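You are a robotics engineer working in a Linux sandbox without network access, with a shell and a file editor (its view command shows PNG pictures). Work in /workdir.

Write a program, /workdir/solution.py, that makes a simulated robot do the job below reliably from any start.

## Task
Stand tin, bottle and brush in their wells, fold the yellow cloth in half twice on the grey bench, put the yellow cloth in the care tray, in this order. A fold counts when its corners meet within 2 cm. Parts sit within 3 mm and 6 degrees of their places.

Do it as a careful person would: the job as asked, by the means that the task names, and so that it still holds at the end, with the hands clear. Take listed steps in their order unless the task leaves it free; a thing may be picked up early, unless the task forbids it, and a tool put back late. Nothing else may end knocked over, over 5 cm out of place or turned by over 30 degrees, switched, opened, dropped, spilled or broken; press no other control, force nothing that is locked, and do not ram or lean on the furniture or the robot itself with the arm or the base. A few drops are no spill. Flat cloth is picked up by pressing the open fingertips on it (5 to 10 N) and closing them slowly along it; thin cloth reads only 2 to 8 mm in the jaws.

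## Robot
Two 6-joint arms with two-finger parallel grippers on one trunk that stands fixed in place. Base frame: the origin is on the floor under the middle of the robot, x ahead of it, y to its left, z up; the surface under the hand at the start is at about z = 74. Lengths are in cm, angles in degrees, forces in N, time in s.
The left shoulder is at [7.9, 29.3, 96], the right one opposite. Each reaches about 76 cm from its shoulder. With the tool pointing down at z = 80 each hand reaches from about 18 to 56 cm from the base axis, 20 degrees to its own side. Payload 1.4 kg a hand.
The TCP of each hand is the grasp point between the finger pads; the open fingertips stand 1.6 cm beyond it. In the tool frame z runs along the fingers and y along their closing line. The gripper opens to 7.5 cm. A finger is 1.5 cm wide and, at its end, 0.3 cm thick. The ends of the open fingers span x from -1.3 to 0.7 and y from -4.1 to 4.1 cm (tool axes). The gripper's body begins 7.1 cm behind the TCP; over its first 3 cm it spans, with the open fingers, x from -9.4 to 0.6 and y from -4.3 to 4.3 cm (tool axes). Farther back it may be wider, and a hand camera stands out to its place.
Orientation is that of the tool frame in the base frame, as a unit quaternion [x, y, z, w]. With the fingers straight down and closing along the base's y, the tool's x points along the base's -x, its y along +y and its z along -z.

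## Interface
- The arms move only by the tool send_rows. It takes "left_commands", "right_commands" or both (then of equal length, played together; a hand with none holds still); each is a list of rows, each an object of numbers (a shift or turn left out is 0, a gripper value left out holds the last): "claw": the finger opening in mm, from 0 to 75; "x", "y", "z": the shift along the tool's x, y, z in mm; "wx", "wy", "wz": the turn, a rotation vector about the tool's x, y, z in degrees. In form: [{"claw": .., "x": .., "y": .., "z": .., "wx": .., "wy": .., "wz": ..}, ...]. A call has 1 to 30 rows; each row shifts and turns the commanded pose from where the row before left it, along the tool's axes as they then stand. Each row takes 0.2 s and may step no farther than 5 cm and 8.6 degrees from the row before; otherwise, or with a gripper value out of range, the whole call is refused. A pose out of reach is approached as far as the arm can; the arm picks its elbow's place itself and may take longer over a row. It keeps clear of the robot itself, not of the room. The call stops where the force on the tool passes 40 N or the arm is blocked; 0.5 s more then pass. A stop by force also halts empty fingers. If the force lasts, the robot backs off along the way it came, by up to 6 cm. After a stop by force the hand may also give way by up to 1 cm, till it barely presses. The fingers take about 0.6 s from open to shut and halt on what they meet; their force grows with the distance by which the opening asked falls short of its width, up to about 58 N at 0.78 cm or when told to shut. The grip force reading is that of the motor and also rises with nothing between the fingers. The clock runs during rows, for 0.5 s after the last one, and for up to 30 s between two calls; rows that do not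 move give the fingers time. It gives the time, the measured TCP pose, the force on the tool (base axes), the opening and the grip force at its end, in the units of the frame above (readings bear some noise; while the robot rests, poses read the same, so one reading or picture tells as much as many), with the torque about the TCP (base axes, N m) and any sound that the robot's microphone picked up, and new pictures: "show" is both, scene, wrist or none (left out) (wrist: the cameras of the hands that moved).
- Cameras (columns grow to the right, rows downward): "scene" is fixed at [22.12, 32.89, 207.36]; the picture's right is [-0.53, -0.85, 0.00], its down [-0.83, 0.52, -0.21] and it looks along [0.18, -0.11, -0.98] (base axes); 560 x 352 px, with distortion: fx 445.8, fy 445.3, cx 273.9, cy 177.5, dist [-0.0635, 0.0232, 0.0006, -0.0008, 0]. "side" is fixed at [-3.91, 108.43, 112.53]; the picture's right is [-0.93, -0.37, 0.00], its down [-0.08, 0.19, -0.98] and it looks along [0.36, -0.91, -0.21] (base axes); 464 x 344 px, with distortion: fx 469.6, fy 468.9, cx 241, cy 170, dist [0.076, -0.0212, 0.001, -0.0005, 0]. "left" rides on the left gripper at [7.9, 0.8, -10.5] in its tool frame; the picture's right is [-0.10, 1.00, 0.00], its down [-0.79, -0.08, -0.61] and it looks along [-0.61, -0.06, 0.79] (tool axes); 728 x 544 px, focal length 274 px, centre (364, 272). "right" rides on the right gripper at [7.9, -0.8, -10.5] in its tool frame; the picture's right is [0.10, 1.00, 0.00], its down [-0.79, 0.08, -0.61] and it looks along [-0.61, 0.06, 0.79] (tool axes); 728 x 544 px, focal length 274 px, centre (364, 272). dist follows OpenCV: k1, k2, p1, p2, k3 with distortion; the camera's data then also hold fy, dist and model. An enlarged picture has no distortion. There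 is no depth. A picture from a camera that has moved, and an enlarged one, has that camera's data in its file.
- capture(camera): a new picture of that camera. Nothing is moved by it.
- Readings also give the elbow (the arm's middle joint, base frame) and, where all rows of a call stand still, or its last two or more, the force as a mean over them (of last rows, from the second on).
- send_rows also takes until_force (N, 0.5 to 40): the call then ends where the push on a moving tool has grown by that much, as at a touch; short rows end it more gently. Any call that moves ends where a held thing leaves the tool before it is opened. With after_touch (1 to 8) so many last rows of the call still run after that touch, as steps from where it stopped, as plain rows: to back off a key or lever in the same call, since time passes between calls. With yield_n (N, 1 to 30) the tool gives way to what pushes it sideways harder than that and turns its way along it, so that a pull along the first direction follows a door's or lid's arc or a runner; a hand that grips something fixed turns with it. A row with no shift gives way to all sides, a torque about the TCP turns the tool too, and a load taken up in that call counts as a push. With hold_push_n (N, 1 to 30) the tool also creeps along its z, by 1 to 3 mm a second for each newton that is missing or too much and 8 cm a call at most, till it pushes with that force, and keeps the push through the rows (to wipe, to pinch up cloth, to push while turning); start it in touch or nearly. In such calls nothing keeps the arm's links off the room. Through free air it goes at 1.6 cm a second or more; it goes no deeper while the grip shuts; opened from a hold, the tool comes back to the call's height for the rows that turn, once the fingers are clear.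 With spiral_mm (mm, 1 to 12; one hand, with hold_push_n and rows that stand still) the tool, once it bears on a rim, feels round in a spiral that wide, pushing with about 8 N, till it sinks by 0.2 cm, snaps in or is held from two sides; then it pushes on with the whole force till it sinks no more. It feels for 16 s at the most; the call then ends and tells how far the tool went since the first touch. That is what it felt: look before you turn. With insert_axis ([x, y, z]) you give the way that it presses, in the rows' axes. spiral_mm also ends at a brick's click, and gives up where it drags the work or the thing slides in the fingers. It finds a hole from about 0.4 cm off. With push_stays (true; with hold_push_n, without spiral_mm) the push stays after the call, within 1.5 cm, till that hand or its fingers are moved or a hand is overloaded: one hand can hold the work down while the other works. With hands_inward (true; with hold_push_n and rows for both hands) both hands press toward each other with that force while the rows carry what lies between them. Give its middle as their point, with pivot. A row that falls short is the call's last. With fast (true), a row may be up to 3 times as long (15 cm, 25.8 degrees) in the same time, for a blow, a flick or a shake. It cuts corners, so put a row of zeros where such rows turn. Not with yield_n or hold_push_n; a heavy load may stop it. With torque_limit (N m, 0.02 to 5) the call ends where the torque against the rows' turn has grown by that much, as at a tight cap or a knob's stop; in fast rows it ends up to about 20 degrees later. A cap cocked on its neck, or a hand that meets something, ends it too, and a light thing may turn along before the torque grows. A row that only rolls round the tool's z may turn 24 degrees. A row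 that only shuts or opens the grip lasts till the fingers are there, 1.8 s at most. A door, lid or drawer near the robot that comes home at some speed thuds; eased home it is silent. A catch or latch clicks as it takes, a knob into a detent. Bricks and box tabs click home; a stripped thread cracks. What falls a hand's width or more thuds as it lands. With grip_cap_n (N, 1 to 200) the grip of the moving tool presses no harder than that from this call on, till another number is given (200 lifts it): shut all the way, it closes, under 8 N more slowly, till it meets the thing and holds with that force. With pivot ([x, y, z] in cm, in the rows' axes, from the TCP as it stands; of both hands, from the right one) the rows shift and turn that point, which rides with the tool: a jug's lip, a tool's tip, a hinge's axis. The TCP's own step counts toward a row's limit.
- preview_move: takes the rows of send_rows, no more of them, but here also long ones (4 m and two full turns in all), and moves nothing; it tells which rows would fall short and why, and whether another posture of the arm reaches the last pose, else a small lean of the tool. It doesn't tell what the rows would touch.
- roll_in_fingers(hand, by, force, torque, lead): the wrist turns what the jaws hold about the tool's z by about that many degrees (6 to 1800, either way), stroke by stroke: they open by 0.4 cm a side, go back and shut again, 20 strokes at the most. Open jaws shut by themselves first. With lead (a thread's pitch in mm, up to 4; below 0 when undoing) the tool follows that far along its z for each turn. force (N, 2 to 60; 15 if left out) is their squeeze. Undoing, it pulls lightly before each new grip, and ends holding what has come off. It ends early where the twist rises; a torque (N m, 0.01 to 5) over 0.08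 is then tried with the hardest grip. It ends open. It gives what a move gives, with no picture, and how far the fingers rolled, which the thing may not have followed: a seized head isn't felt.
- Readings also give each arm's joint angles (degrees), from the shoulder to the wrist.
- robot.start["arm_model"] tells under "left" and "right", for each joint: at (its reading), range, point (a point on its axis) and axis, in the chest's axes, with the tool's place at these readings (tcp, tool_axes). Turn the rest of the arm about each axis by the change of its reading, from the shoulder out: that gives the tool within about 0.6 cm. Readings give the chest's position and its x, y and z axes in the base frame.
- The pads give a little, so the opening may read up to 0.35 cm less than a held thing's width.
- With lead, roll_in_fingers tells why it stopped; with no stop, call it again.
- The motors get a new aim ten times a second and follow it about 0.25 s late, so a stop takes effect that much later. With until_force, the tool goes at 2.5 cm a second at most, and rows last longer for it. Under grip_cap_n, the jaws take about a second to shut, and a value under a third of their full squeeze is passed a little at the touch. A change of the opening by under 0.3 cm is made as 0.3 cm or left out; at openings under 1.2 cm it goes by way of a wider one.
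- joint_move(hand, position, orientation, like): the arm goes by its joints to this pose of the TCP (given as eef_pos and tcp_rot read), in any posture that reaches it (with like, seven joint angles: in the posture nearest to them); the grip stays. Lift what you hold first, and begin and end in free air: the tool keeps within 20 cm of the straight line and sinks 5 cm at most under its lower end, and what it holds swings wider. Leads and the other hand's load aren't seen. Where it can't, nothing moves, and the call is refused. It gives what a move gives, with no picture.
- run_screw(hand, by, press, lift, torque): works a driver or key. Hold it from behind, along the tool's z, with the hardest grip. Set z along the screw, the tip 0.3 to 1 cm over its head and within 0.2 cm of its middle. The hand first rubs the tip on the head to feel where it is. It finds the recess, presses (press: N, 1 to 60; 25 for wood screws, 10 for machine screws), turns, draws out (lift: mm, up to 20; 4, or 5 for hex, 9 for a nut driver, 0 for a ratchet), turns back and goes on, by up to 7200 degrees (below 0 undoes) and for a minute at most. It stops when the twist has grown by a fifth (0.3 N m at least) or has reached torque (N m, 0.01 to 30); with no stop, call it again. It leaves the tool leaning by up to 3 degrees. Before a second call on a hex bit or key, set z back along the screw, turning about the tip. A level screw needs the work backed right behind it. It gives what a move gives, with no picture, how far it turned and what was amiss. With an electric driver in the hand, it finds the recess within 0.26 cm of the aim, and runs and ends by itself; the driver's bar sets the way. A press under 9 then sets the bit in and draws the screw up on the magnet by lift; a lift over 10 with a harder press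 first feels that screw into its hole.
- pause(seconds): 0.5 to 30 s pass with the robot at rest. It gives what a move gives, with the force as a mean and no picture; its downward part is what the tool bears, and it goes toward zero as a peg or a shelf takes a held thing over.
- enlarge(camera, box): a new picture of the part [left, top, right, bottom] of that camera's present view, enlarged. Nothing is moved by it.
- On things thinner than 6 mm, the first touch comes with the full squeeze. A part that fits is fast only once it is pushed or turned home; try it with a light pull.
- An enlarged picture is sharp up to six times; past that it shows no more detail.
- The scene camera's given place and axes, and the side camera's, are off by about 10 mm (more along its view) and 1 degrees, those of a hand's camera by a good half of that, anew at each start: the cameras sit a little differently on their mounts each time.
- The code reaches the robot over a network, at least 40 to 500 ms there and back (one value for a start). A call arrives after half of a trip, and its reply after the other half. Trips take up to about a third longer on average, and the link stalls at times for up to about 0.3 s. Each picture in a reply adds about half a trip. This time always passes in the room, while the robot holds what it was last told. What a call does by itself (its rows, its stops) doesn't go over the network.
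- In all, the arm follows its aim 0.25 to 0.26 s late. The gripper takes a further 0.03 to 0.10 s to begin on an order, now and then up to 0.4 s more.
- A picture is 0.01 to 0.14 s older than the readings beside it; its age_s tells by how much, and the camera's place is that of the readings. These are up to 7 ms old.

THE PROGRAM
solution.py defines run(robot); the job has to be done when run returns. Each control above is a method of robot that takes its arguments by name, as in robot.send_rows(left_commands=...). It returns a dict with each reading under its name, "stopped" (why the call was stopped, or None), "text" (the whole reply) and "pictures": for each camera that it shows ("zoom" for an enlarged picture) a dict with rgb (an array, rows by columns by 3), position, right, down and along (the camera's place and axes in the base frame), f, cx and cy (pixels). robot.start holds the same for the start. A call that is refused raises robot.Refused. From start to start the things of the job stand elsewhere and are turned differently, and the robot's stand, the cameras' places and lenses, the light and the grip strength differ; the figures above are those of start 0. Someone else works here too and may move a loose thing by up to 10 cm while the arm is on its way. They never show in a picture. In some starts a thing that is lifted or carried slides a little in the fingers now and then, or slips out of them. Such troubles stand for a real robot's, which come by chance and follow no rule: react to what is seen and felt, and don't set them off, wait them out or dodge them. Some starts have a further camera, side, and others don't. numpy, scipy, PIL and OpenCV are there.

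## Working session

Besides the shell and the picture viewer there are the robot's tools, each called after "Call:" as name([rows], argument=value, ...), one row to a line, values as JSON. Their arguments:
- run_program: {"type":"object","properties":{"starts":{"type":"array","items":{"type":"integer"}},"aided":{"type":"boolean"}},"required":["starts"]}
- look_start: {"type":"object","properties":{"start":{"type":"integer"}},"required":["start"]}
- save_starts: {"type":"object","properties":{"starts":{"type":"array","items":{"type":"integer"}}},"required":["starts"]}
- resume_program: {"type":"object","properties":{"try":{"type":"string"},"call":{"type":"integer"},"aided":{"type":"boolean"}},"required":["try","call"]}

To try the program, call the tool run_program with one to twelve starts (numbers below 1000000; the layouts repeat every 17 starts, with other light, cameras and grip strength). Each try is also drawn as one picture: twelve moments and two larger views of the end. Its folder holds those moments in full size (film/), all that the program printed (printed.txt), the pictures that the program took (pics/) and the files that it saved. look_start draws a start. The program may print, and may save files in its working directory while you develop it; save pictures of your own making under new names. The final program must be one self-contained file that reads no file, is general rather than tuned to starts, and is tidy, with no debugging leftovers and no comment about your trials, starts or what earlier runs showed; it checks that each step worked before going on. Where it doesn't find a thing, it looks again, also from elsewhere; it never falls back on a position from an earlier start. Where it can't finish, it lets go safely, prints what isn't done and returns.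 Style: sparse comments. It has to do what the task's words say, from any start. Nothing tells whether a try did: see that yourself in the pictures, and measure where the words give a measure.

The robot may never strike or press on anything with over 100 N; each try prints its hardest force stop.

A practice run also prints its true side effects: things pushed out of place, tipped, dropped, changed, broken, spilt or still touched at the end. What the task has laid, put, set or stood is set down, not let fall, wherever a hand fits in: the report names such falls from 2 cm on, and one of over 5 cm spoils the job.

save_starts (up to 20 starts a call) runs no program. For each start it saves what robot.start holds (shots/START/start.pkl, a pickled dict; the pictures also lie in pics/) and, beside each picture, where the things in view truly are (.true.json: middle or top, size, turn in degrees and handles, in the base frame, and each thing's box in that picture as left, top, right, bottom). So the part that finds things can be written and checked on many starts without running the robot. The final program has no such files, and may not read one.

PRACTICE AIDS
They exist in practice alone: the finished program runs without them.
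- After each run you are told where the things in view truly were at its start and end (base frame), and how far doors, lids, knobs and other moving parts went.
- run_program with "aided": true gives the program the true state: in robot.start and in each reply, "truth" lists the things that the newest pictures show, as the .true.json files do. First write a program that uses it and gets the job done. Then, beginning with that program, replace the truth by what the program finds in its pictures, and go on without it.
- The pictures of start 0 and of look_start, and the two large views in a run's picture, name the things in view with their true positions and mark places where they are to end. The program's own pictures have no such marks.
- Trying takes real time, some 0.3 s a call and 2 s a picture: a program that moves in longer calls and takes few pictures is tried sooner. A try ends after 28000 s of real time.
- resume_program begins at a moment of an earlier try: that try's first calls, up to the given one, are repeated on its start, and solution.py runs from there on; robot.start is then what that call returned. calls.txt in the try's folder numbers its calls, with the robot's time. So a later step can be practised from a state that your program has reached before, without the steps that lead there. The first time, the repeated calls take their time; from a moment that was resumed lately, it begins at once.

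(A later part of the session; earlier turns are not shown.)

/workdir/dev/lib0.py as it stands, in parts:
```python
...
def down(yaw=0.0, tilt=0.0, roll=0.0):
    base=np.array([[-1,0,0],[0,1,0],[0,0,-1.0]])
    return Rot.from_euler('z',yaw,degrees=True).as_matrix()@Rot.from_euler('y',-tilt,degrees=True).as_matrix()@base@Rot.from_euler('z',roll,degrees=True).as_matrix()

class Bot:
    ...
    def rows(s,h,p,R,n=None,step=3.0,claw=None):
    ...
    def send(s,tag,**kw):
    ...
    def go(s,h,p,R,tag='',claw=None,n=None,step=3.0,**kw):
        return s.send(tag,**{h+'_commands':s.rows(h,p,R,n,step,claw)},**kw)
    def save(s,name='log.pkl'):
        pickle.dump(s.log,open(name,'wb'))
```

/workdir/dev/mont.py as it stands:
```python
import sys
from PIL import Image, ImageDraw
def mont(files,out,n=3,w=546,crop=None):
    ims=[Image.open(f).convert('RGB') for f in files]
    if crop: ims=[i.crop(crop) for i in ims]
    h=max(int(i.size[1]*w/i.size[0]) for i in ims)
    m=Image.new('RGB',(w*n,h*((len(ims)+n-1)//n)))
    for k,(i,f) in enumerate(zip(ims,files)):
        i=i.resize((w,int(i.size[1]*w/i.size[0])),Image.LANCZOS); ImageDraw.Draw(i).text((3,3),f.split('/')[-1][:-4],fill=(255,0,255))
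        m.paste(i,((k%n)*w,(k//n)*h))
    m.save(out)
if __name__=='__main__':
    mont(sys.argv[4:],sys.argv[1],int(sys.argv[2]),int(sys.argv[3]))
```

View /workdir/t.png

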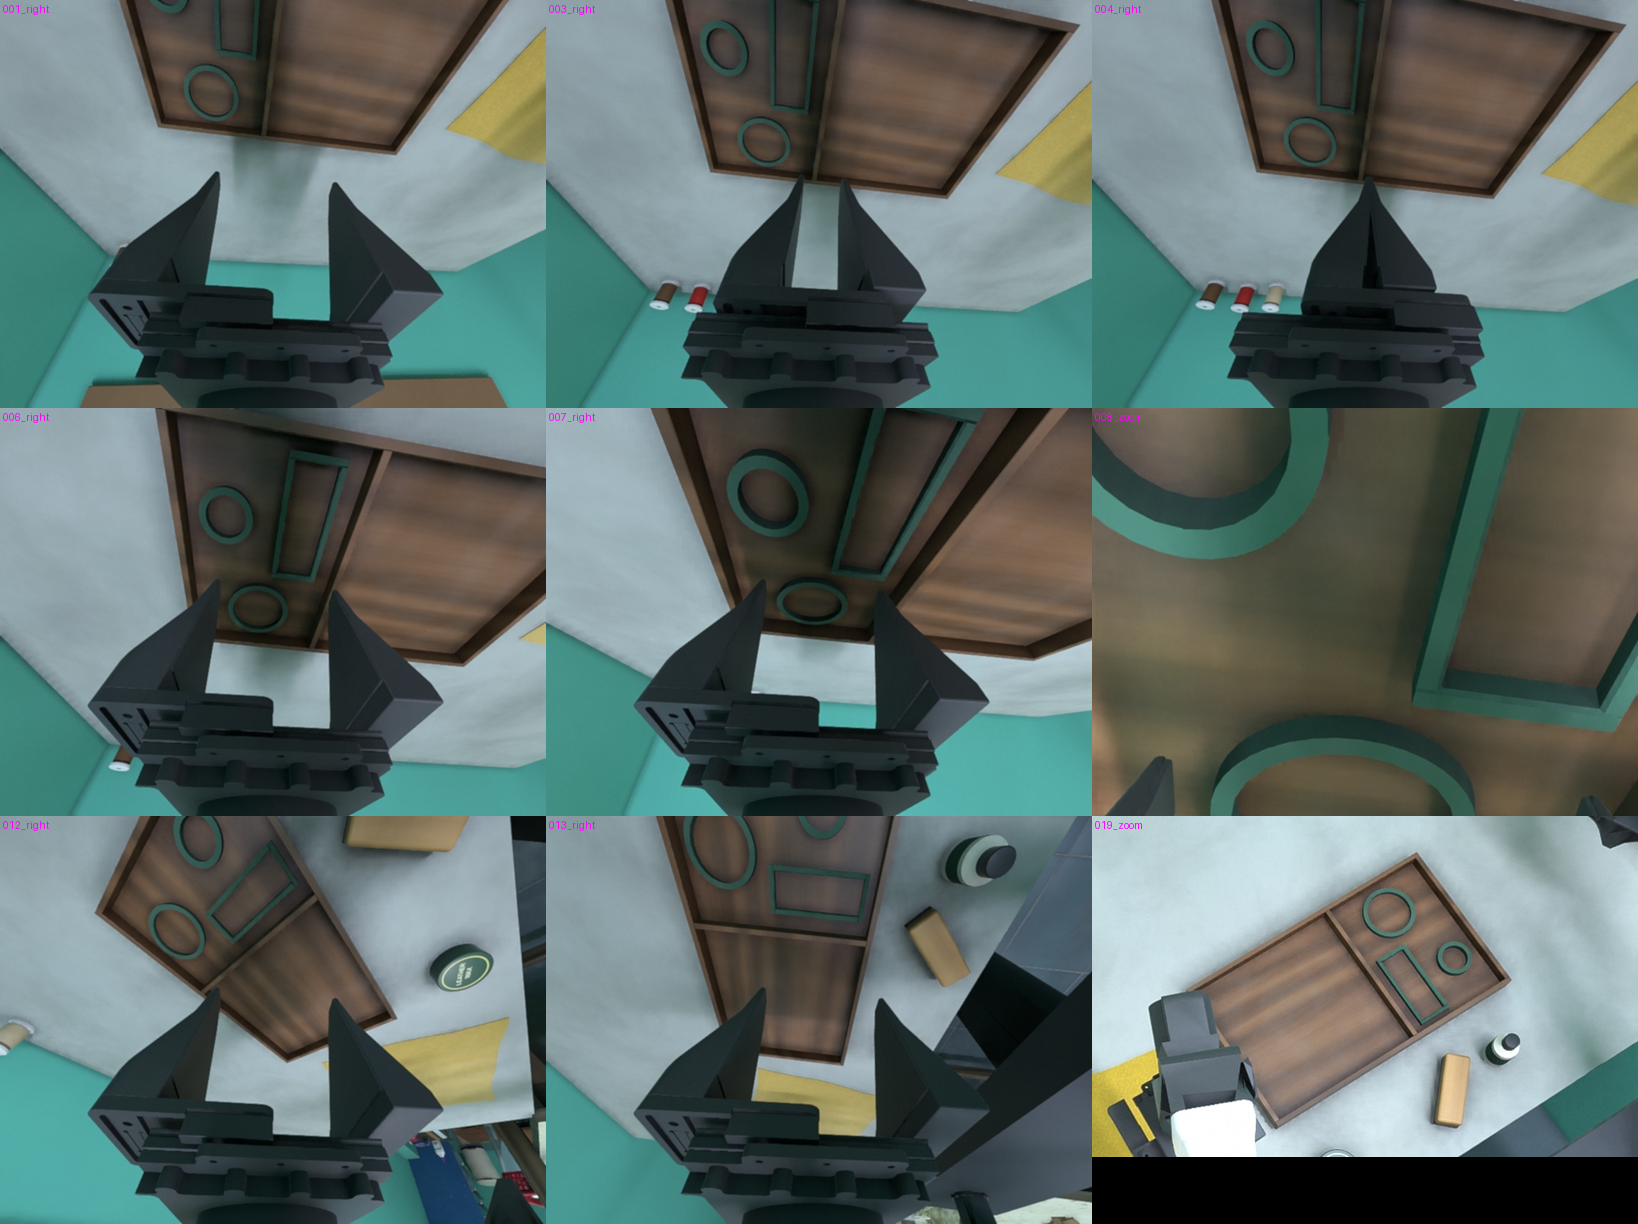

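```bash
cd /workdir; P=runs/002_start0/pics; for i in 001 002 003 004; do cat $P/${i}_right.json; echo; done; python3 -c "
from PIL import Image
im=Image.open('$P/019_zoom.png').crop((80,20,470,340)).resize((1560,1280),Image.LANCZOS); im.save('t.png')"; python3 dev/mont.py t2.png 3 400 $P/001_right.png $P/002_right.png $P/003_right.png
```

```text
{"position": [40.78, -19.35, 102.51], "right": [-0.0955, 0.9954, 0.0055], "down": [0.7922, 0.0726, 0.6059], "along": [0.6028, 0.0622, -0.7955], "f": 274.0, "cx": 364.0, "cy": 272.0, "age_s": 0.131}
{"position": [40.72, -19.37, 102.14], "right": [-0.0948, 0.9955, 0.0036], "down": [0.8008, 0.074, 0.5944], "along": [0.5914, 0.0591, -0.8043], "f": 274.0, "cx": 364.0, "cy": 272.0, "age_s": 0.125}
{"position": [40.75, -19.39, 102.16], "right": [-0.0941, 0.9956, 0.0045], "down": [0.8011, 0.073, 0.5942], "along": [0.5912, 0.0594, -0.8044], "f": 274.0, "cx": 364.0, "cy": 272.0, "age_s": 0.12}
{"position": [40.72, -19.38, 102.15], "right": [-0.0957, 0.9954, 0.0028], "down": [0.8005, 0.0752, 0.5946], "along": [0.5916, 0.0591, -0.8041], "f": 274.0, "cx": 364.0, "cy": 272.0, "age_s": 0.114}
```

View /workdir/t.png

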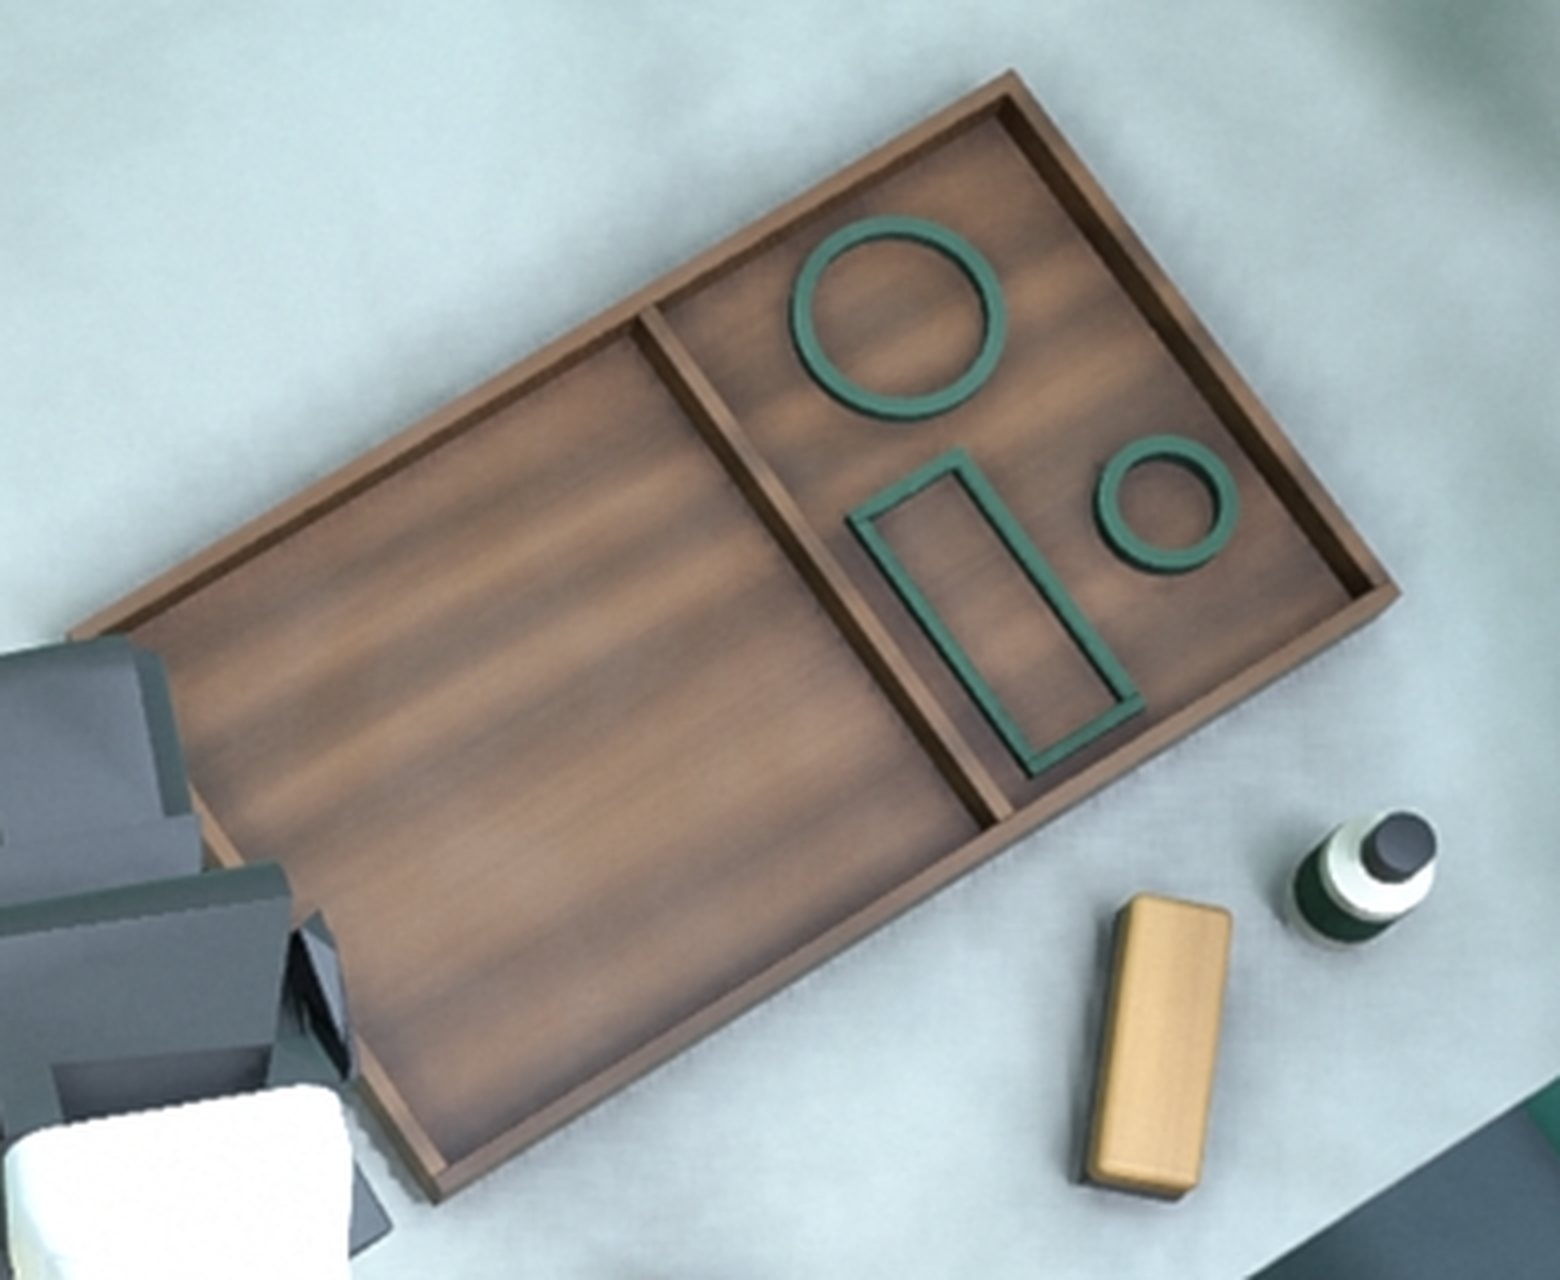

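View /workdir/t2.png

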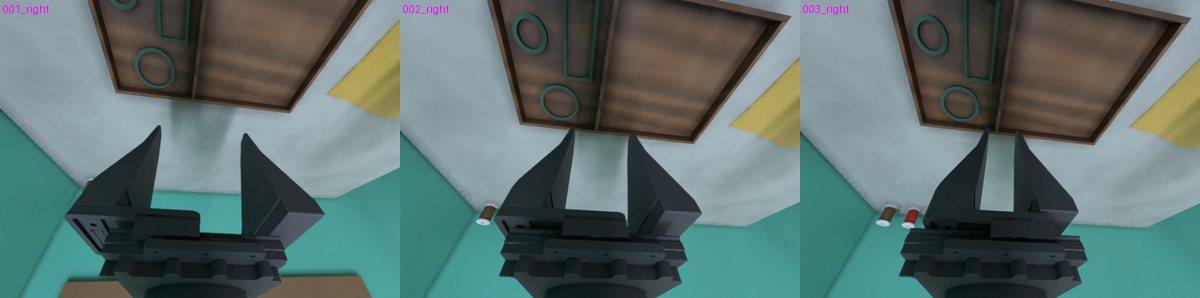

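```bash
cd /workdir; cat > dev/pnp0.py <<'E'
import pickle,numpy as np,cv2
from scipy.optimize import least_squares
from scipy.spatial.transform import Rotation as Rot
np.set_printoptions(precision=2,suppress=True,linewidth=200)
L=pickle.load(open('runs/002_start0/log.pkl','rb'))
p=L[-1][2]['pictures']['zoom']
print({k:v for k,v in p.items() if k!='rgb'})
def uv(X,Y): return np.array([80+X/4-0.5,20+Y/4-0.5])
P=np.array([[58,-32.2,76.4],[37,-32.2,76.4],[37,3.8,76.4],[58,3.8,76.4]])
U=np.array([uv(1012,68),uv(1402,592),uv(437,1187),uv(68,634)])
R0=np.array([p['right'],p['down'],p['along']]);u,_,v=np.linalg.svd(R0);R0=u@v
def cam(x): return R0@Rot.from_rotvec(np.radians(x[:3])).as_matrix(),p['position']+x[3:]
def proj(x,P):
    R,c=cam(x); q=(P-c)@R.T; return q[:,:2]/q[:,2:]*p['f']+[p['cx'],p['cy']]
s=least_squares(lambda x:np.r_[(proj(x,P)-U).ravel()/0.4,x],np.zeros(6)); print(s.x,proj(s.x,P)-U)
R,c=cam(s.x)
def back(u,z):
    d=R.T@np.array([(u[0]-p['cx'])/p['f'],(u[1]-p['cy'])/p['f'],1]); return c+d*(z-c[2])/d[2]-[47.5,-14.2,0]
for n,X,Y,z in [('tin',899,316,75.3),('tin o',794,316,75.3),('tin i',813,316,75.3),('tin i',986,316,75.3),('tin o',1005,316,75.3),('bot',1168,502,75.3),('bo',1099,502,75.3),('bi',1117,502,75.3),('bi',1219,502,75.3),('bo',1238,502,75.3),
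  ('r',962,447,75.3),('r',1143,701,75.3),('r',1033,770,75.3),('r',849,515,75.3),('ri',956,468,75.3),('ri',1119,699,75.3),('ri',1037,752,75.3),('ri',872,519,75.3),('div',640,315,76.4),('div',655,306,76.4),('div',999,820,76.4),('div',1013,811,76.4),('in',1005,95,76.4),('in',1372,590,76.4)]:
    print(n,back(uv(X,Y),z))
E
python3 dev/pnp0.py
```

```text
{'position': array([ 22.12,  32.89, 207.36]), 'right': array([-0.53, -0.85,  0.  ]), 'down': array([-0.83,  0.52, -0.21]), 'along': array([ 0.18, -0.11, -0.98]), 'f': 1098.9, 'cx': 64.8, 'cy': 294.1, 'age_s': 0.128}
[ 0.22  0.82  0.03 -1.01 -2.07 -0.61] [[ 0.09  0.08]
 [-0.44 -0.06]
 [ 0.44  0.55]
 [-0.05 -0.58]]
tin [  5.68 -10.49  75.3 ]
tin o [ 7.46 -7.64 75.3 ]
tin i [ 7.14 -8.15 75.3 ]
tin i [  4.2  -12.84  75.3 ]
tin o [  3.88 -13.36  75.3 ]
bot [ -4.04 -14.09  75.3 ]
bo [ -2.88 -12.24  75.3 ]
bi [ -3.18 -12.72  75.3 ]
bi [ -4.9  -15.46  75.3 ]
bo [ -5.21 -15.97  75.3 ]
r [ 0.95 -9.63 75.3 ]
r [-9.01 -9.56 75.3 ]
r [-9.04 -5.34 75.3 ]
r [ 0.96 -5.28 75.3 ]
ri [ 0.47 -9.06 75.3 ]
ri [-8.56 -8.96 75.3 ]
ri [-8.62 -5.78 75.3 ]
ri [ 0.47 -5.82 75.3 ]
div [ 9.8  -3.08 76.4 ]
div [ 9.81 -3.65 76.4 ]
div [-9.94 -3.09 76.4 ]
div [-9.94 -3.63 76.4 ]
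in [  9.86 -17.26  76.4 ]
in [ -9.99 -17.29  76.4 ]
```

```bash
cd /workdir; cat > dev/fit0.py <<'E'
import pickle,numpy as np,cv2
from scipy.optimize import least_squares
from scipy.ndimage import map_coordinates,gaussian_filter
from scipy.spatial.transform import Rotation as Rot
np.set_printoptions(precision=2,suppress=True,linewidth=200)
G0=dict(tx=5.7,ty=-10.5,ti=2.9,to=3.4,bx=-4.0,by=-14.0,bi=1.7,bo=2.2,rx=-4.0,ry=-7.5,ril=4.6,riw=1.7,rol=5.1,row=2.2,ht=75.3,hb=75.3,hr=75.3,ox=10.5,oy=18.0)
def circ(cx,cy,r,n,s):
    a=np.arange(n)*2*np.pi/n; N=np.c_[np.cos(a),np.sin(a)]
    return N*r+[cx,cy],N*s
def rect(cx,cy,a,b,na,nb,s):
    P=[];N=[]
    for sg in(-1,1):
        for t in np.linspace(-1,1,na+2)[1:-1]: P.append([cx+t*a,cy+sg*b]);N.append([0,sg*s])
        for t in np.linspace(-1,1,nb+2)[1:-1]: P.append([cx+sg*a,cy+t*b]);N.append([sg*s,0])
    return np.array(P),np.array(N,float)
def model(g):
    parts=[(circ(g['tx'],g['ty'],g['to'],40,1),74.6,g['ht'],0),(circ(g['tx'],g['ty'],g['ti'],40,-1),74.6,g['ht'],0),
     (circ(g['bx'],g['by'],g['bo'],28,1),74.6,g['hb'],0),(circ(g['bx'],g['by'],g['bi'],28,-1),74.6,g['hb'],0),
     (rect(g['rx'],g['ry'],g['rol'],g['row'],16,6,1),74.6,g['hr'],0),(rect(g['rx'],g['ry'],g['ril'],g['riw'],14,4,-1),74.6,g['hr'],0),
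     (rect(0,0,g['ox'],g['oy'],24,40,1),74.0,76.4,1)]
    return [np.concatenate(x) for x in zip(*[(P,N,np.full(len(P),lo),np.full(len(P),hi),np.full(len(P),k)) for (P,N),lo,hi,k in parts])]
def pts(g,c,sel=None):
    P,N,lo,hi,k=model(g)
    vis=((c[:2]-P)*N).sum(1)>0 if sel is None else sel
    return np.c_[P,np.where(vis,lo,hi)],np.c_[N,0*lo],k,vis
def proj(p,R,c,P):
    q=(P-c)@R.T; q[:,2]=np.maximum(q[:,2],0.5); return q[:,:2]/q[:,2:]*p['f']+[p['cx'],p['cy']]
def ortho(M):
    u,_,v=np.linalg.svd(M);return u@v
def feats(p):
    im=p['rgb'].astype(np.float32); r,g,b=im[...,0],im[...,1],im[...,2]
    return [gaussian_filter(g-r,0.8),gaussian_filter(-(g+b)/2*0.5+r*0.25,0.8)]
def search(p,F,R,c,g,rad,off=0.0):
    P,N,k,vis=pts(g,c); u=proj(p,R,c,P)
    T=np.c_[-N[:,1],N[:,0],N[:,2]]; t=proj(p,R,c,P+T*0.01)-u; n=np.c_[t[:,1],-t[:,0]]; n/=np.linalg.norm(n,axis=1,keepdims=True)+1e-12
    n*=np.sign(((proj(p,R,c,P+N*0.01)-u)*n).sum(1))[:,None]
    s=np.arange(-rad,rad+.1,0.5); X=u[:,None]+n[:,None]*s[None,:,None]
    H,W=F[0].shape; ok=(X[...,0].min(1)>1)&(X[...,0].max(1)<W-2)&(X[...,1].min(1)>1)&(X[...,1].max(1)<H-2)
    V=np.zeros(X.shape[:2])
    for j in(0,1): V[k==j]=map_coordinates(F[j],[X[k==j][...,1],X[k==j][...,0]],order=1)
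    D=-np.gradient(V,axis=1)*2; i=np.clip(D.argmax(1),1,len(s)-2); a=np.arange(len(i))
    d0,d1,d2=D[a,i-1],D[a,i],D[a,i+1]; sub=np.clip(0.5*(d0-d2)/np.minimum(d0-2*d1+d2,-1e-6),-1,1)
    ok&=(d1>np.where(k==0,2.5,3.0))&(d1>=d0)&(d1>=d2)
    return u+n*(s[i]+sub*0.5)[:,None],n,ok,vis
def upd(R,c,x): return R@Rot.from_rotvec(-np.radians(x[:3])).as_matrix(),c+x[3:]
def coarse(p,R,c,g):
    im=p['rgb'].astype(np.float32); r,gg=im[...,0],im[...,1]
    m=(r>gg*1.02)&(im[...,2]>0.55*gg); m=m.astype(np.float32)
    best=None
    xs,ys=np.meshgrid(np.linspace(-13,13,27),np.linspace(-20.5,20.5,42)); P=np.c_[xs.ravel(),ys.ravel(),np.full(xs.size,76)]
    ins=((abs(P[:,0])<10.5)&(abs(P[:,1])<18))
    for a in range(-6,7,1):
      for b_ in range(-15,16,1):
        R2,c2=upd(R,c,np.array([a,b_,0,0,0,0.])); u=proj(p,R2,c2,P); v=map_coordinates(m,[u[:,1],u[:,0]],order=0,cval=0.0)
        sc=v[ins].sum()-3*v[~ins].sum()
        if best is None or sc>best[0]: best=(sc,R2,c2)
    return best[1:]
def fit(p,R,c,g,rads=(14,10,7,5,4,3,3)):
    F=feats(p); z=max(1,p['f']/500)
    for rad in rads:
        q,n,ok,vis=search(p,F,R,c,g,rad*z); P=pts(g,c)[0]
        s=least_squares(lambda x:np.r_[((proj(p,*upd(R,c,x),P[ok])-q[ok])*n[ok]).sum(1),x*0.3],np.zeros(6),loss='cauchy',f_scale=rad/6*z)
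        R,c=upd(R,c,s.x)
    return R,c,(q,n,ok,vis),np.median(abs(s.fun[:-6]))
def draw(p,R,c,g):
    im=p['rgb'].copy()
    for u in proj(p,R,c,pts(g,c)[0]): 
        if abs(u).max()<3000: cv2.circle(im,(int(u[0]*8),int(u[1]*8)),6,(255,0,255),-1,cv2.LINE_AA,3)
    return im
if __name__=='__main__':
    L=pickle.load(open('runs/002_start0/log.pkl','rb')); O=np.array([47.5,-14.2,0]); obs=[];ims=[]
    for tag,cmd,r in L:
        for cam,p in r['pictures'].items():
            if cam not in('right',) or tag in 'jk': continue
            R0=ortho(np.array([p['right'],p['down'],p['along']]));c0=p['position']-O
            R,c=coarse(p,R0,c0,G0)
            R,c,m,e=fit(p,R,c,G0)
            tcp=np.array(r['right_eef_pos'])-O; tt=c+R.T@R0@(tcp-c0)
            print(tag,'rot',np.degrees(Rot.from_matrix(R.T@R0).as_rotvec()),'dc',c-c0,'dtcp',tt-tcp,'n',m[2].sum(),'e %.2f'%e,r['right_joint angles'])
            obs.append((p,R,c,m,e)); ims.append(cv2.resize(draw(p,R,c,G0),(400,300),interpolation=cv2.INTER_AREA))
    while len(ims)%4: ims.append(ims[0]*0)
    cv2.imwrite('t.png',np.vstack([np.hstack(ims[i:i+4]) for i in range(0,len(ims),4)])[...,::-1])
    pickle.dump(obs,open('dev/obs0.pkl','wb'))
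E
python3 dev/fit0.py
```

```text
start rot [ 1.91 -7.14  2.61] dc [-0.96 -0.08 -1.43] dtcp [ 0.24  0.64 -0.35] n 299 e 0.29 [20.5, 19.8, 0.0, 86.7, 74.5, 89.4, 20.2]
a rot [  2.39 -12.81   2.65] dc [0.   0.25 0.6 ] dtcp [2.09 1.06 2.65] n 207 e 0.40 [13.6, 55.9, 0.0, 36.2, 88.3, 89.6, 13.8]
claw rot [ 1.1  -7.07  2.72] dc [-1.26 -0.17 -1.52] dtcp [-0.05  0.42 -0.47] n 284 e 0.39 [13.6, 56.1, 0.0, 37.1, 88.1, 89.6, 13.8]
claw rot [ 0.93 -6.86  2.69] dc [-1.38 -0.16 -1.61] dtcp [-0.21  0.4  -0.6 ] n 288 e 0.45 [13.6, 56.2, 0.0, 36.8, 88.2, 89.6, 13.8]
claw rot [ 1.04 -6.79  2.61] dc [-1.33 -0.19 -1.59] dtcp [-0.17  0.38 -0.59] n 288 e 0.42 [13.6, 56.0, 0.0, 37.1, 88.1, 89.7, 13.7]
b rot [-0.23 -3.54  2.61] dc [-2.31 -0.2  -1.93] dtcp [-1.71  0.12 -1.44] n 272 e 0.43 [7.3, 51.0, 0.0, 62.1, 68.1, 89.8, 7.6]
c rot [-0.71 -4.01  2.65] dc [-1.43 -0.23 -0.37] dtcp [-0.94  0.17  0.35] n 236 e 0.37 [6.9, 41.0, 0.0, 92.9, 31.3, 91.4, 6.6]
d rot [ 0.51 -8.73  1.19] dc [-0.41  0.12 -1.62] dtcp [ 1.04  0.37 -0.39] n 290 e 0.35 [8.8, 35.9, 0.0, 92.1, 52.6, 90.5, -9.9]
e rot [ 0.61 -7.06  4.06] dc [-1.24 -0.62 -1.33] dtcp [ 0.21  0.04 -0.4 ] n 304 e 0.41 [13.5, 33.0, 0.0, 82.4, 65.9, 90.3, 41.7]
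f rot [ 1.86 -7.47  1.2 ] dc [-0.97  0.67 -1.22] dtcp [ 0.19  1.12 -0.22] n 290 e 0.38 [21.0, 33.0, 0.0, 78.4, 67.4, 90.2, -22.0]
g rot [ 2.1  -7.01  0.69] dc [-1.3   1.24 -0.39] dtcp [-0.11  1.63 -0.12] n 235 e 0.39 [24.2, 29.7, 0.0, 85.9, 65.9, 90.2, -63.9]
h rot [ 3.53 -8.39  3.67] dc [-0.35  0.89 -1.04] dtcp [ 0.78  1.73 -0.19] n 196 e 0.31 [26.0, 50.8, 0.0, 48.8, 86.3, 91.5, -35.3]
i rot [-2.74 -7.1   1.7 ] dc [-0.24 -0.18  0.38] dtcp [-0.1  -0.07  1.07] n 305 e 0.34 [-5.2, 10.1, 0.0, 123.4, 22.8, 60.8, -35.2]
```

View /workdir/t.png

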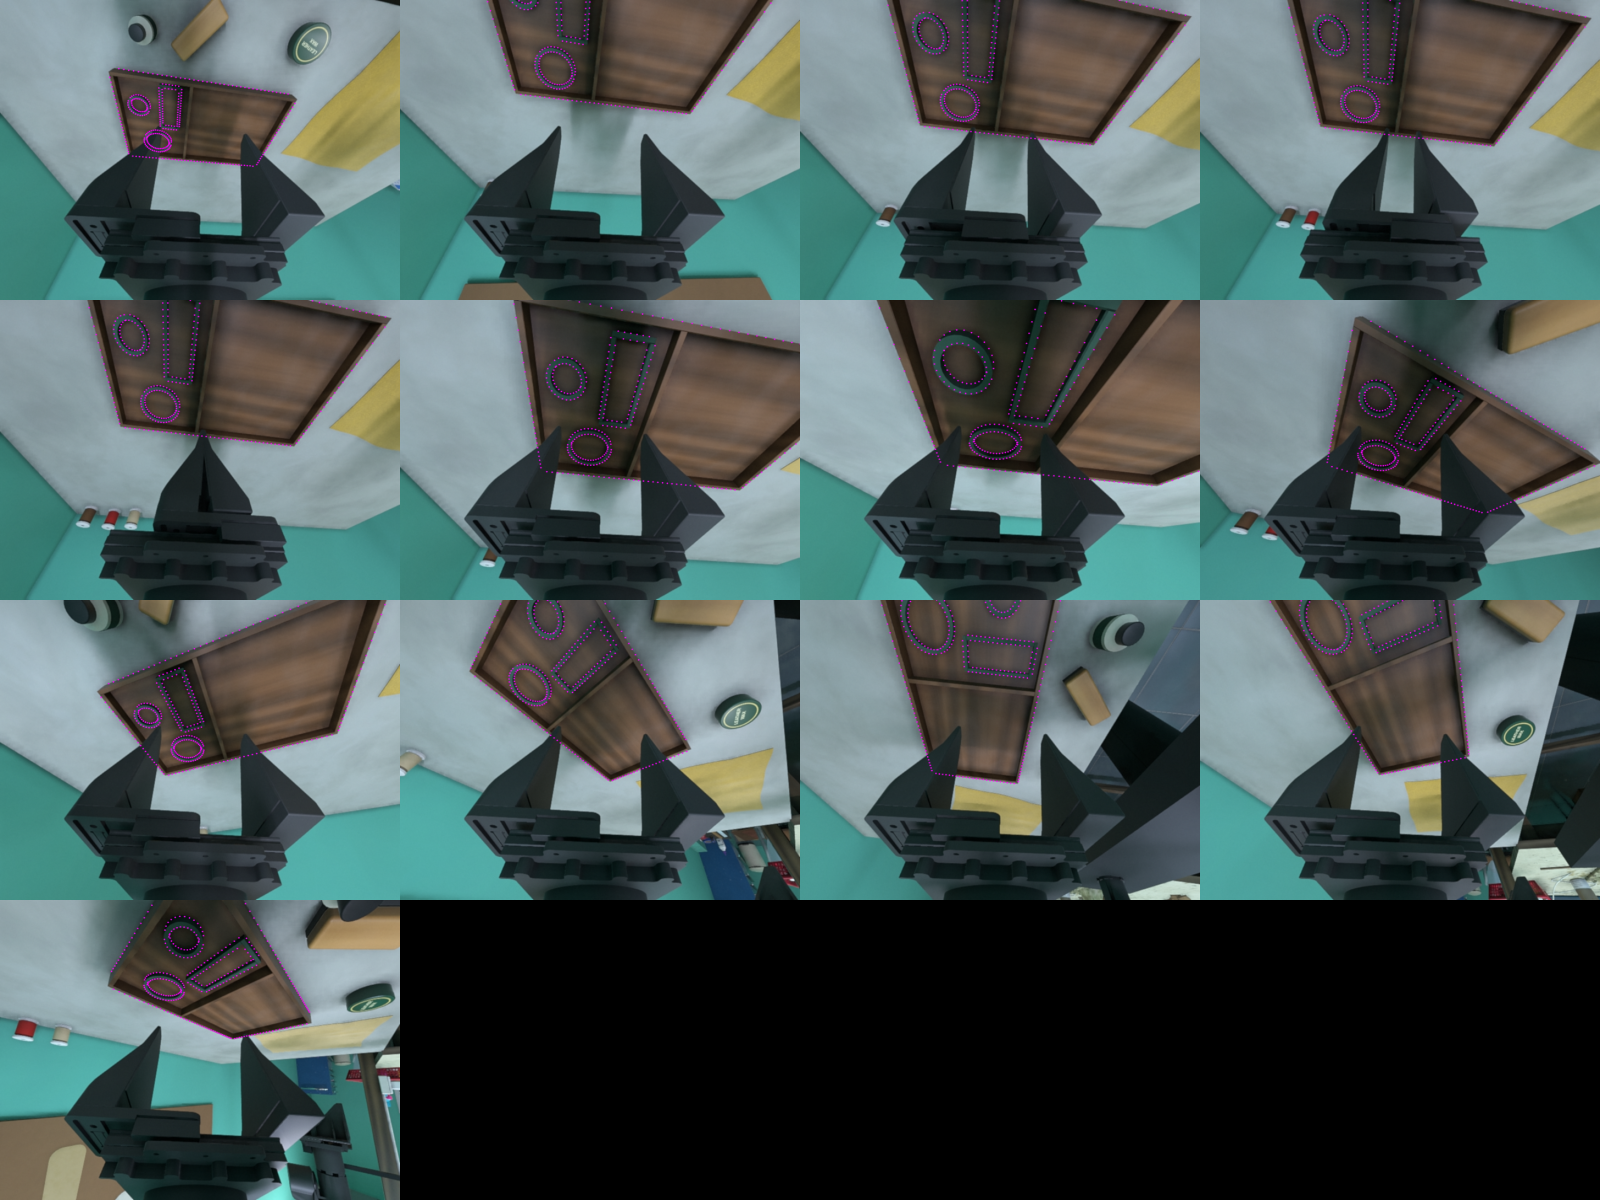

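```bash
cd /workdir; cat >> dev/lib0.py <<'E'

SIDE={'left':1.0,'right':-1.0}
def ik(h,p,R):
    s=SIDE[h]; W=np.asarray(p)+R@[-4.43,0,-16.6]
    d=W[:2]-[6,30*s]; hd=np.arctan2(d[1],d[0])
    f=np.array([np.cos(hd),np.sin(hd),0]); n=np.array([-f[1],f[0],0]); z=R[:,2]
    a6=np.cross(z,n); a6/=np.linalg.norm(a6); up=np.cross(a6,n)
    P=W+7.4*up; r=(P[:2]-[6,30*s])@f[:2]-2.0; v=P[2]-96
    c=(r*r+v*v-26.4**2-25.22**2)/(2*26.4*25.22)
    if abs(c)>1: return None
    e=np.arccos(c); q2=np.degrees(np.arctan2(r,v)-np.arctan2(25.22*np.sin(e),26.4+25.22*np.cos(e)))
    q4=np.degrees(e)+13.76; tot=180+np.degrees(np.arctan2(-a6[2],a6@f))
    q6=90+s*np.degrees(np.arcsin(z@n)); y0=np.cross(a6,z)
    q7=s*np.degrees(np.arctan2(-R[:,0]@y0,-R[:,0]@a6))
    return np.array([-s*np.degrees(hd),q2,q4,tot-q2-q4,q6,q7])
def heading(h,p):
    return np.degrees(np.arctan2(p[1]-30*SIDE[h],p[0]-6))
def ok(h,p,R):
    q=ik(h,p,R)
    return q is not None and q[2]>36 and q[2]<170 and abs(q[3])<83 and abs(q[5])<112
def pose(h,p,yaw=None,t0=0):
    yaw=heading(h,p) if yaw is None else yaw
    for t in np.arange(t0,46,2.5):
        if ok(h,p,down(yaw,t)): break
    return down(yaw,t)
E
cat > dev/t1.py <<'E'
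exec(open('dev/lib0.py').read())
L=pickle.load(open('runs/002_start0/log.pkl','rb'))
for tag,c,r in L[:1]+L[6:]:
    for h in ('left','right') if tag=='start' else ('right',):
        q=np.array(r[h+'_joint angles'])[[0,1,3,4,5,6]]
        print(h,q,ik(h,r[h+'_eef_pos'],Rot.from_quat(r[h+'_tcp_rot']).as_matrix())-q)
E
python3 dev/t1.py
cat dev/lib0.py > solution.py; cat >> solution.py <<'E'

def zoom(b,cam,P,half,tag='zoom'):
    p=b.r.start['pictures'][cam]; q=np.array([p['right'],p['down'],p['along']])@(np.array(P)-p['position'])
    u=q[:2]/q[2]*p['f']+[p['cx'],p['cy']]; H,W=p['rgb'].shape[:2]; a=half*p['f']/q[2]; c=a*H/W
    u=np.clip(u,[a,c],[W-a,H-c])
    r=b.r.enlarge(camera=cam,box=[int(u[0]-a),int(u[1]-c),int(u[0]+a),int(u[1]+c)]); b.log.append((tag,None,r)); return r

def run(robot):
    b=Bot(robot)
    T={t['name']:t for t in robot.start['truth']}
    c=np.array(T['wooden care tray']['centre'])
    h='right'
    P=np.array([c[0]-10,c[1]-8,85.]); R=down(0,10)
    for d in ([0,0,6],[0,0,-3],[-6,0,0],[4,0,0],[0,6,0],[0,-6,0]):
        b.go(h,P+d,R,'via')
        b.go(h,P,R,'arr',show='wrist')
        r=robot.capture(camera=h); b.log.append(('cap',None,r))
        robot.pause(seconds=1.0)
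        r=robot.capture(camera=h); b.log.append(('cap1',None,r)); print('   ',r['clock'],np.array(r[h+'_eef_pos'])-P,r[h+'_joint angles'])
    for k in range(8):
        P=P+[0.2,0,0]; b.send('small',right_commands=b.rows(h,P,R)+[{}]*3,show='wrist')
    for k in range(8):
        P=P+[0,0.2,0]; b.send('small',right_commands=b.rows(h,P,R)+[{}]*3,show='wrist')
    for k in range(8):
        P=P+[0,-0.2,0]; b.send('small',right_commands=b.rows(h,P,R)+[{}]*3,show='wrist')
    for k in range(8):
        P=P+[-0.2,0,0]; b.send('small',right_commands=b.rows(h,P,R)+[{}]*3,show='wrist')
    b.go('left',[35,22,86],down(0,0),'l')
    zoom(b,'side',[35,22,92],20)
    b.go('left',[35,22,86],down(-80,0),'l')
    zoom(b,'side',[35,22,92],20)
    b.save()
E
```

```text
left [20.3 19.1 87.5 73.1 90.6 19.9] [ 0.06  0.15 -0.16  0.03 -0.01 -0.  ]
right [20.5 19.8 86.7 74.5 89.4 20.2] [-0.12  0.15 -0.18  0.03 -0.01 -0.05]
right [ 6.9 41.  92.9 31.3 91.4  6.6] [-0.06  0.14 -0.18  0.09  0.01  0.06]Traceback (most recent call last):
  File "/workdir/dev/t1.py", line 5, in <module>
    q=np.array(r[h+'_joint angles'])[[0,1,3,4,5,6]]
               ~^^^^^^^^^^^^^^^^^^^
KeyError: 'right_joint angles'
```

Call:
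run_program(starts=[0], aided=true)

```text
start 0: the program crashed; ended at 4 s after 5 calls; force stops 0; side effects: none; picture: runs/003_start0/film.png
truly, at the start (base frame, cm): green wax tin middle [28.4, 0.7, 75.2], turned -108.0 degrees; wooden polishing brush middle [29.3, -17.4, 75.4], turned 47.0 degrees; leather cream bottle middle [30.2, -25.4, 77.4], turned -87.0 degrees; yellow cloth middle [41.6, 27.6, 74.1], its own corners [[28.5, 45.5, 74.1], [23.9, 15.6, 74.1], [53.9, 10.4, 74.1], [58.4, 40.3, 74.1]], 100% lying open; grey bench top [63.8, 0.3, 74.0], turned -90.0 degrees; care tray top [47.5, -7.0, 74.6], turned -90.0 degrees; wooden care tray middle [47.5, -14.2, 75.2], turned -90.0 degrees
truly, at the end (base frame, cm): green wax tin middle [28.4, 0.7, 75.2], turned -108.0 degrees; wooden polishing brush middle [29.3, -17.4, 75.4], turned 47.0 degrees; leather cream bottle middle [30.2, -25.4, 77.4], turned -87.0 degrees; yellow cloth middle [41.6, 27.6, 74.1], its own corners [[28.5, 45.5, 74.1], [23.9, 15.6, 74.1], [53.9, 10.4, 74.1], [58.4, 40.3, 74.1]], 100% lying open; grey bench top [63.8, 0.3, 74.0], turned -90.0 degrees; care tray top [47.5, -7.0, 74.6], turned -90.0 degrees; wooden care tray middle [47.5, -14.2, 75.2], turned -90.0 degrees
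via right t 1.2 cmd [ 37.5 -22.2  91. ] err [-0.91  0.37 -0.45] rot [ 0.05  3.12 -0.57] F [3.1, 1.5, 0.8] w 7.49 0.0 q [13.9, 14.8, 0.0, 104.1, 54.4, 91.8, 14.4] None real 1.2
arr right t 2.1 cmd [ 37.5 -22.2  85. ] err [-0.7   0.33  0.5 ] rot [0.34 1.28 0.03] F [-0.8, 0.4, 0.6] w 7.49 0.0 q [13.9, 17.5, 0.0, 112.8, 41.3, 91.8, 13.7] None real 2.1
Traceback (most recent call last):
  File "solution.py", line 84, in run
    r=robot.capture(camera=h); b.log.append(('cap1',None,r)); print('   ',r['clock'],np.array(r[h+'_eef_pos'])-P,r[h+'_joint angles'])
                                                                          ~^^^^^^^^^
KeyError: 'clock'
```

```bash
cd /workdir; python3 - <<'E'
s=open('solution.py').read()
s=s.replace("""        r=robot.capture(camera=h); b.log.append(('cap',None,r))
        robot.pause(seconds=1.0)
        r=robot.capture(camera=h); b.log.append(('cap1',None,r)); print('   ',r['clock'],np.array(r[h+'_eef_pos'])-P,r[h+'_joint angles'])
""","""        r=robot.capture(camera=h); b.log.append(('cap',None,r))
        b.send('still',right_commands=[{}],show='wrist')
        b.send('still',right_commands=[{}]*3,show='wrist')
""")
open('solution.py','w').write(s)
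E
```

```text
(no output)
```

Call:
run_program(starts=[0], aided=true)

```text
start 0: the program ran to its end; ended at 73 s after 66 calls; force stops 0; side effects: none; picture: runs/004_start0/film.png
truly, at the start (base frame, cm): green wax tin middle [28.4, 0.7, 75.2], turned -108.0 degrees; wooden polishing brush middle [29.3, -17.4, 75.4], turned 47.0 degrees; leather cream bottle middle [30.2, -25.4, 77.4], turned -87.0 degrees; yellow cloth middle [41.6, 27.6, 74.1], its own corners [[28.5, 45.5, 74.1], [23.9, 15.6, 74.1], [53.9, 10.4, 74.1], [58.4, 40.3, 74.1]], 100% lying open; grey bench top [63.8, 0.3, 74.0], turned -90.0 degrees; care tray top [47.5, -7.0, 74.6], turned -90.0 degrees; wooden care tray middle [47.5, -14.2, 75.2], turned -90.0 degrees
truly, at the end (base frame, cm): green wax tin middle [28.4, 0.7, 75.2], turned -108.0 degrees; wooden polishing brush middle [29.3, -17.4, 75.4], turned 47.0 degrees; leather cream bottle middle [30.2, -25.4, 77.4], turned -87.0 degrees; yellow cloth middle [41.6, 27.6, 74.1], its own corners [[28.5, 45.5, 74.1], [23.9, 15.6, 74.1], [53.9, 10.4, 74.1], [58.4, 40.3, 74.1]], 100% lying open; grey bench top [63.8, 0.3, 74.0], turned -90.0 degrees; care tray top [47.5, -7.0, 74.6], turned -90.0 degrees; wooden care tray middle [47.5, -14.2, 75.2], turned -90.0 degrees
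40.0, 92.1, 14.2] None real 2.6
small right t 53.3 cmd [ 39.1 -21.6  85. ] err [0.13 0.48 0.29] rot [ 0.57 -0.67  0.05] F [-0.6, 0.5, 0.6] w 7.49 0.1 q [14.2, 21.0, 0.0, 108.5, 40.0, 92.1, 14.0] None real 2.4
small right t 54.7 cmd [ 39.1 -21.8  85. ] err [0.17 0.47 0.28] rot [ 0.46 -0.67  0.04] F [-1.4, 0.5, 0.3] w 7.49 0.1 q [13.9, 21.0, 0.0, 108.4, 40.0, 92.1, 13.8] None real 2.6
small right t 56.1 cmd [ 39.1 -22.   85. ] err [0.21 0.45 0.26] rot [ 0.47 -0.67 -0.07] F [0.2, 0.8, 0.7] w 7.49 0.0 q [13.6, 21.0, 0.0, 108.5, 40.0, 92.1, 13.4] None real 3.1
small right t 57.5 cmd [ 39.1 -22.2  85. ] err [0.25 0.42 0.26] rot [ 0.34 -0.67  0.03] F [0.9, 0.3, 0.0] w 7.49 0.0 q [13.2, 21.0, 0.0, 108.5, 40.0, 92.1, 13.0] None real 2.6
small right t 59.0 cmd [ 38.9 -22.2  85. ] err [0.35 0.39 0.2 ] rot [ 0.34 -0.55  0.03] F [2.2, 0.5, 0.3] w 7.49 0.0 q [13.2, 21.0, 0.0, 108.7, 40.0, 92.1, 13.0] None real 3.1
small right t 60.5 cmd [ 38.7 -22.2  85. ] err [ 0.1   0.26 -0.13] rot [0.11 0.24 0.01] F [3.2, 0.3, 0.4] w 7.49 0.1 q [13.2, 21.0, 0.0, 109.5, 39.9, 92.1, 13.0] None real 3.1
small right t 61.8 cmd [ 38.5 -22.2  85. ] err [ 0.14  0.23 -0.22] rot [0.11 0.36 0.01] F [2.6, 0.8, -0.4] w 7.49 0.1 q [13.2, 20.9, 0.0, 109.8, 39.9, 92.1, 13.0] None real 3.0
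small right t 63.2 cmd [ 38.3 -22.2  85. ] err [ 0.05  0.16 -0.38] rot [-0.01  0.82  0.11] F [2.6, 1.7, -0.6] w 7.49 0.1 q [13.2, 20.9, 0.0, 110.3, 39.8, 92.1, 13.0] None real 2.9
small right t 64.6 cmd [ 38.1 -22.2  85. ] err [-0.04  0.11 -0.45] rot [-0.12  1.05  0.1 ] F [2.9, 0.7, -0.6] w 7.49 0.0 q [13.2, 20.6, 0.0, 110.9, 39.8, 92.1, 13.0] None real 3.1
small right t 66.0 cmd [ 37.9 -22.2  85. ] err [-0.04  0.06 -0.4 ] rot [-0.12  1.05  0.1 ] F [3.9, 0.5, 0.0] w 7.49 0.0 q [13.2, 20.1, 0.0, 111.4, 39.8, 92.1, 12.9] None real 2.9
small right t 67.4 cmd [ 37.7 -22.2  85. ] err [-0.03  0.09 -0.34] rot [-0.13  1.05  0.22] F [2.5, 1.2, -1.0] w 7.49 0.1 q [13.3, 19.7, 0.0, 111.8, 39.7, 92.1, 12.9] None real 3.0
small right t 68.8 cmd [ 37.5 -22.2  85. ] err [-0.04  0.05 -0.36] rot [-0.13  1.05  0.22] F [3.2, 0.1, -0.2] w 7.49 0.0 q [13.3, 19.4, 0.0, 112.3, 39.7, 92.1, 12.9] None real 3.0
l left t 70.2 cmd [35. 22. 86.] err [-0.23 -0.06  0.85] rot [0.69 0.11 0.57] F [0.6, -0.7, 1.1] w 7.49 0.0 q [13.9, 20.1, 0.0, 106.9, 53.3, 90.6, 14.4] None real 2.6
l left t 73.3 cmd [35. 22. 86.] err [-0.24  0.21 -0.36] rot [0.74 0.88 1.93] F [2.4, -1.4, -0.1] w 7.49 0.0 q [22.4, 17.8, 0.0, 113.2, 50.2, 90.4, -55.7] None real 5.5
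```

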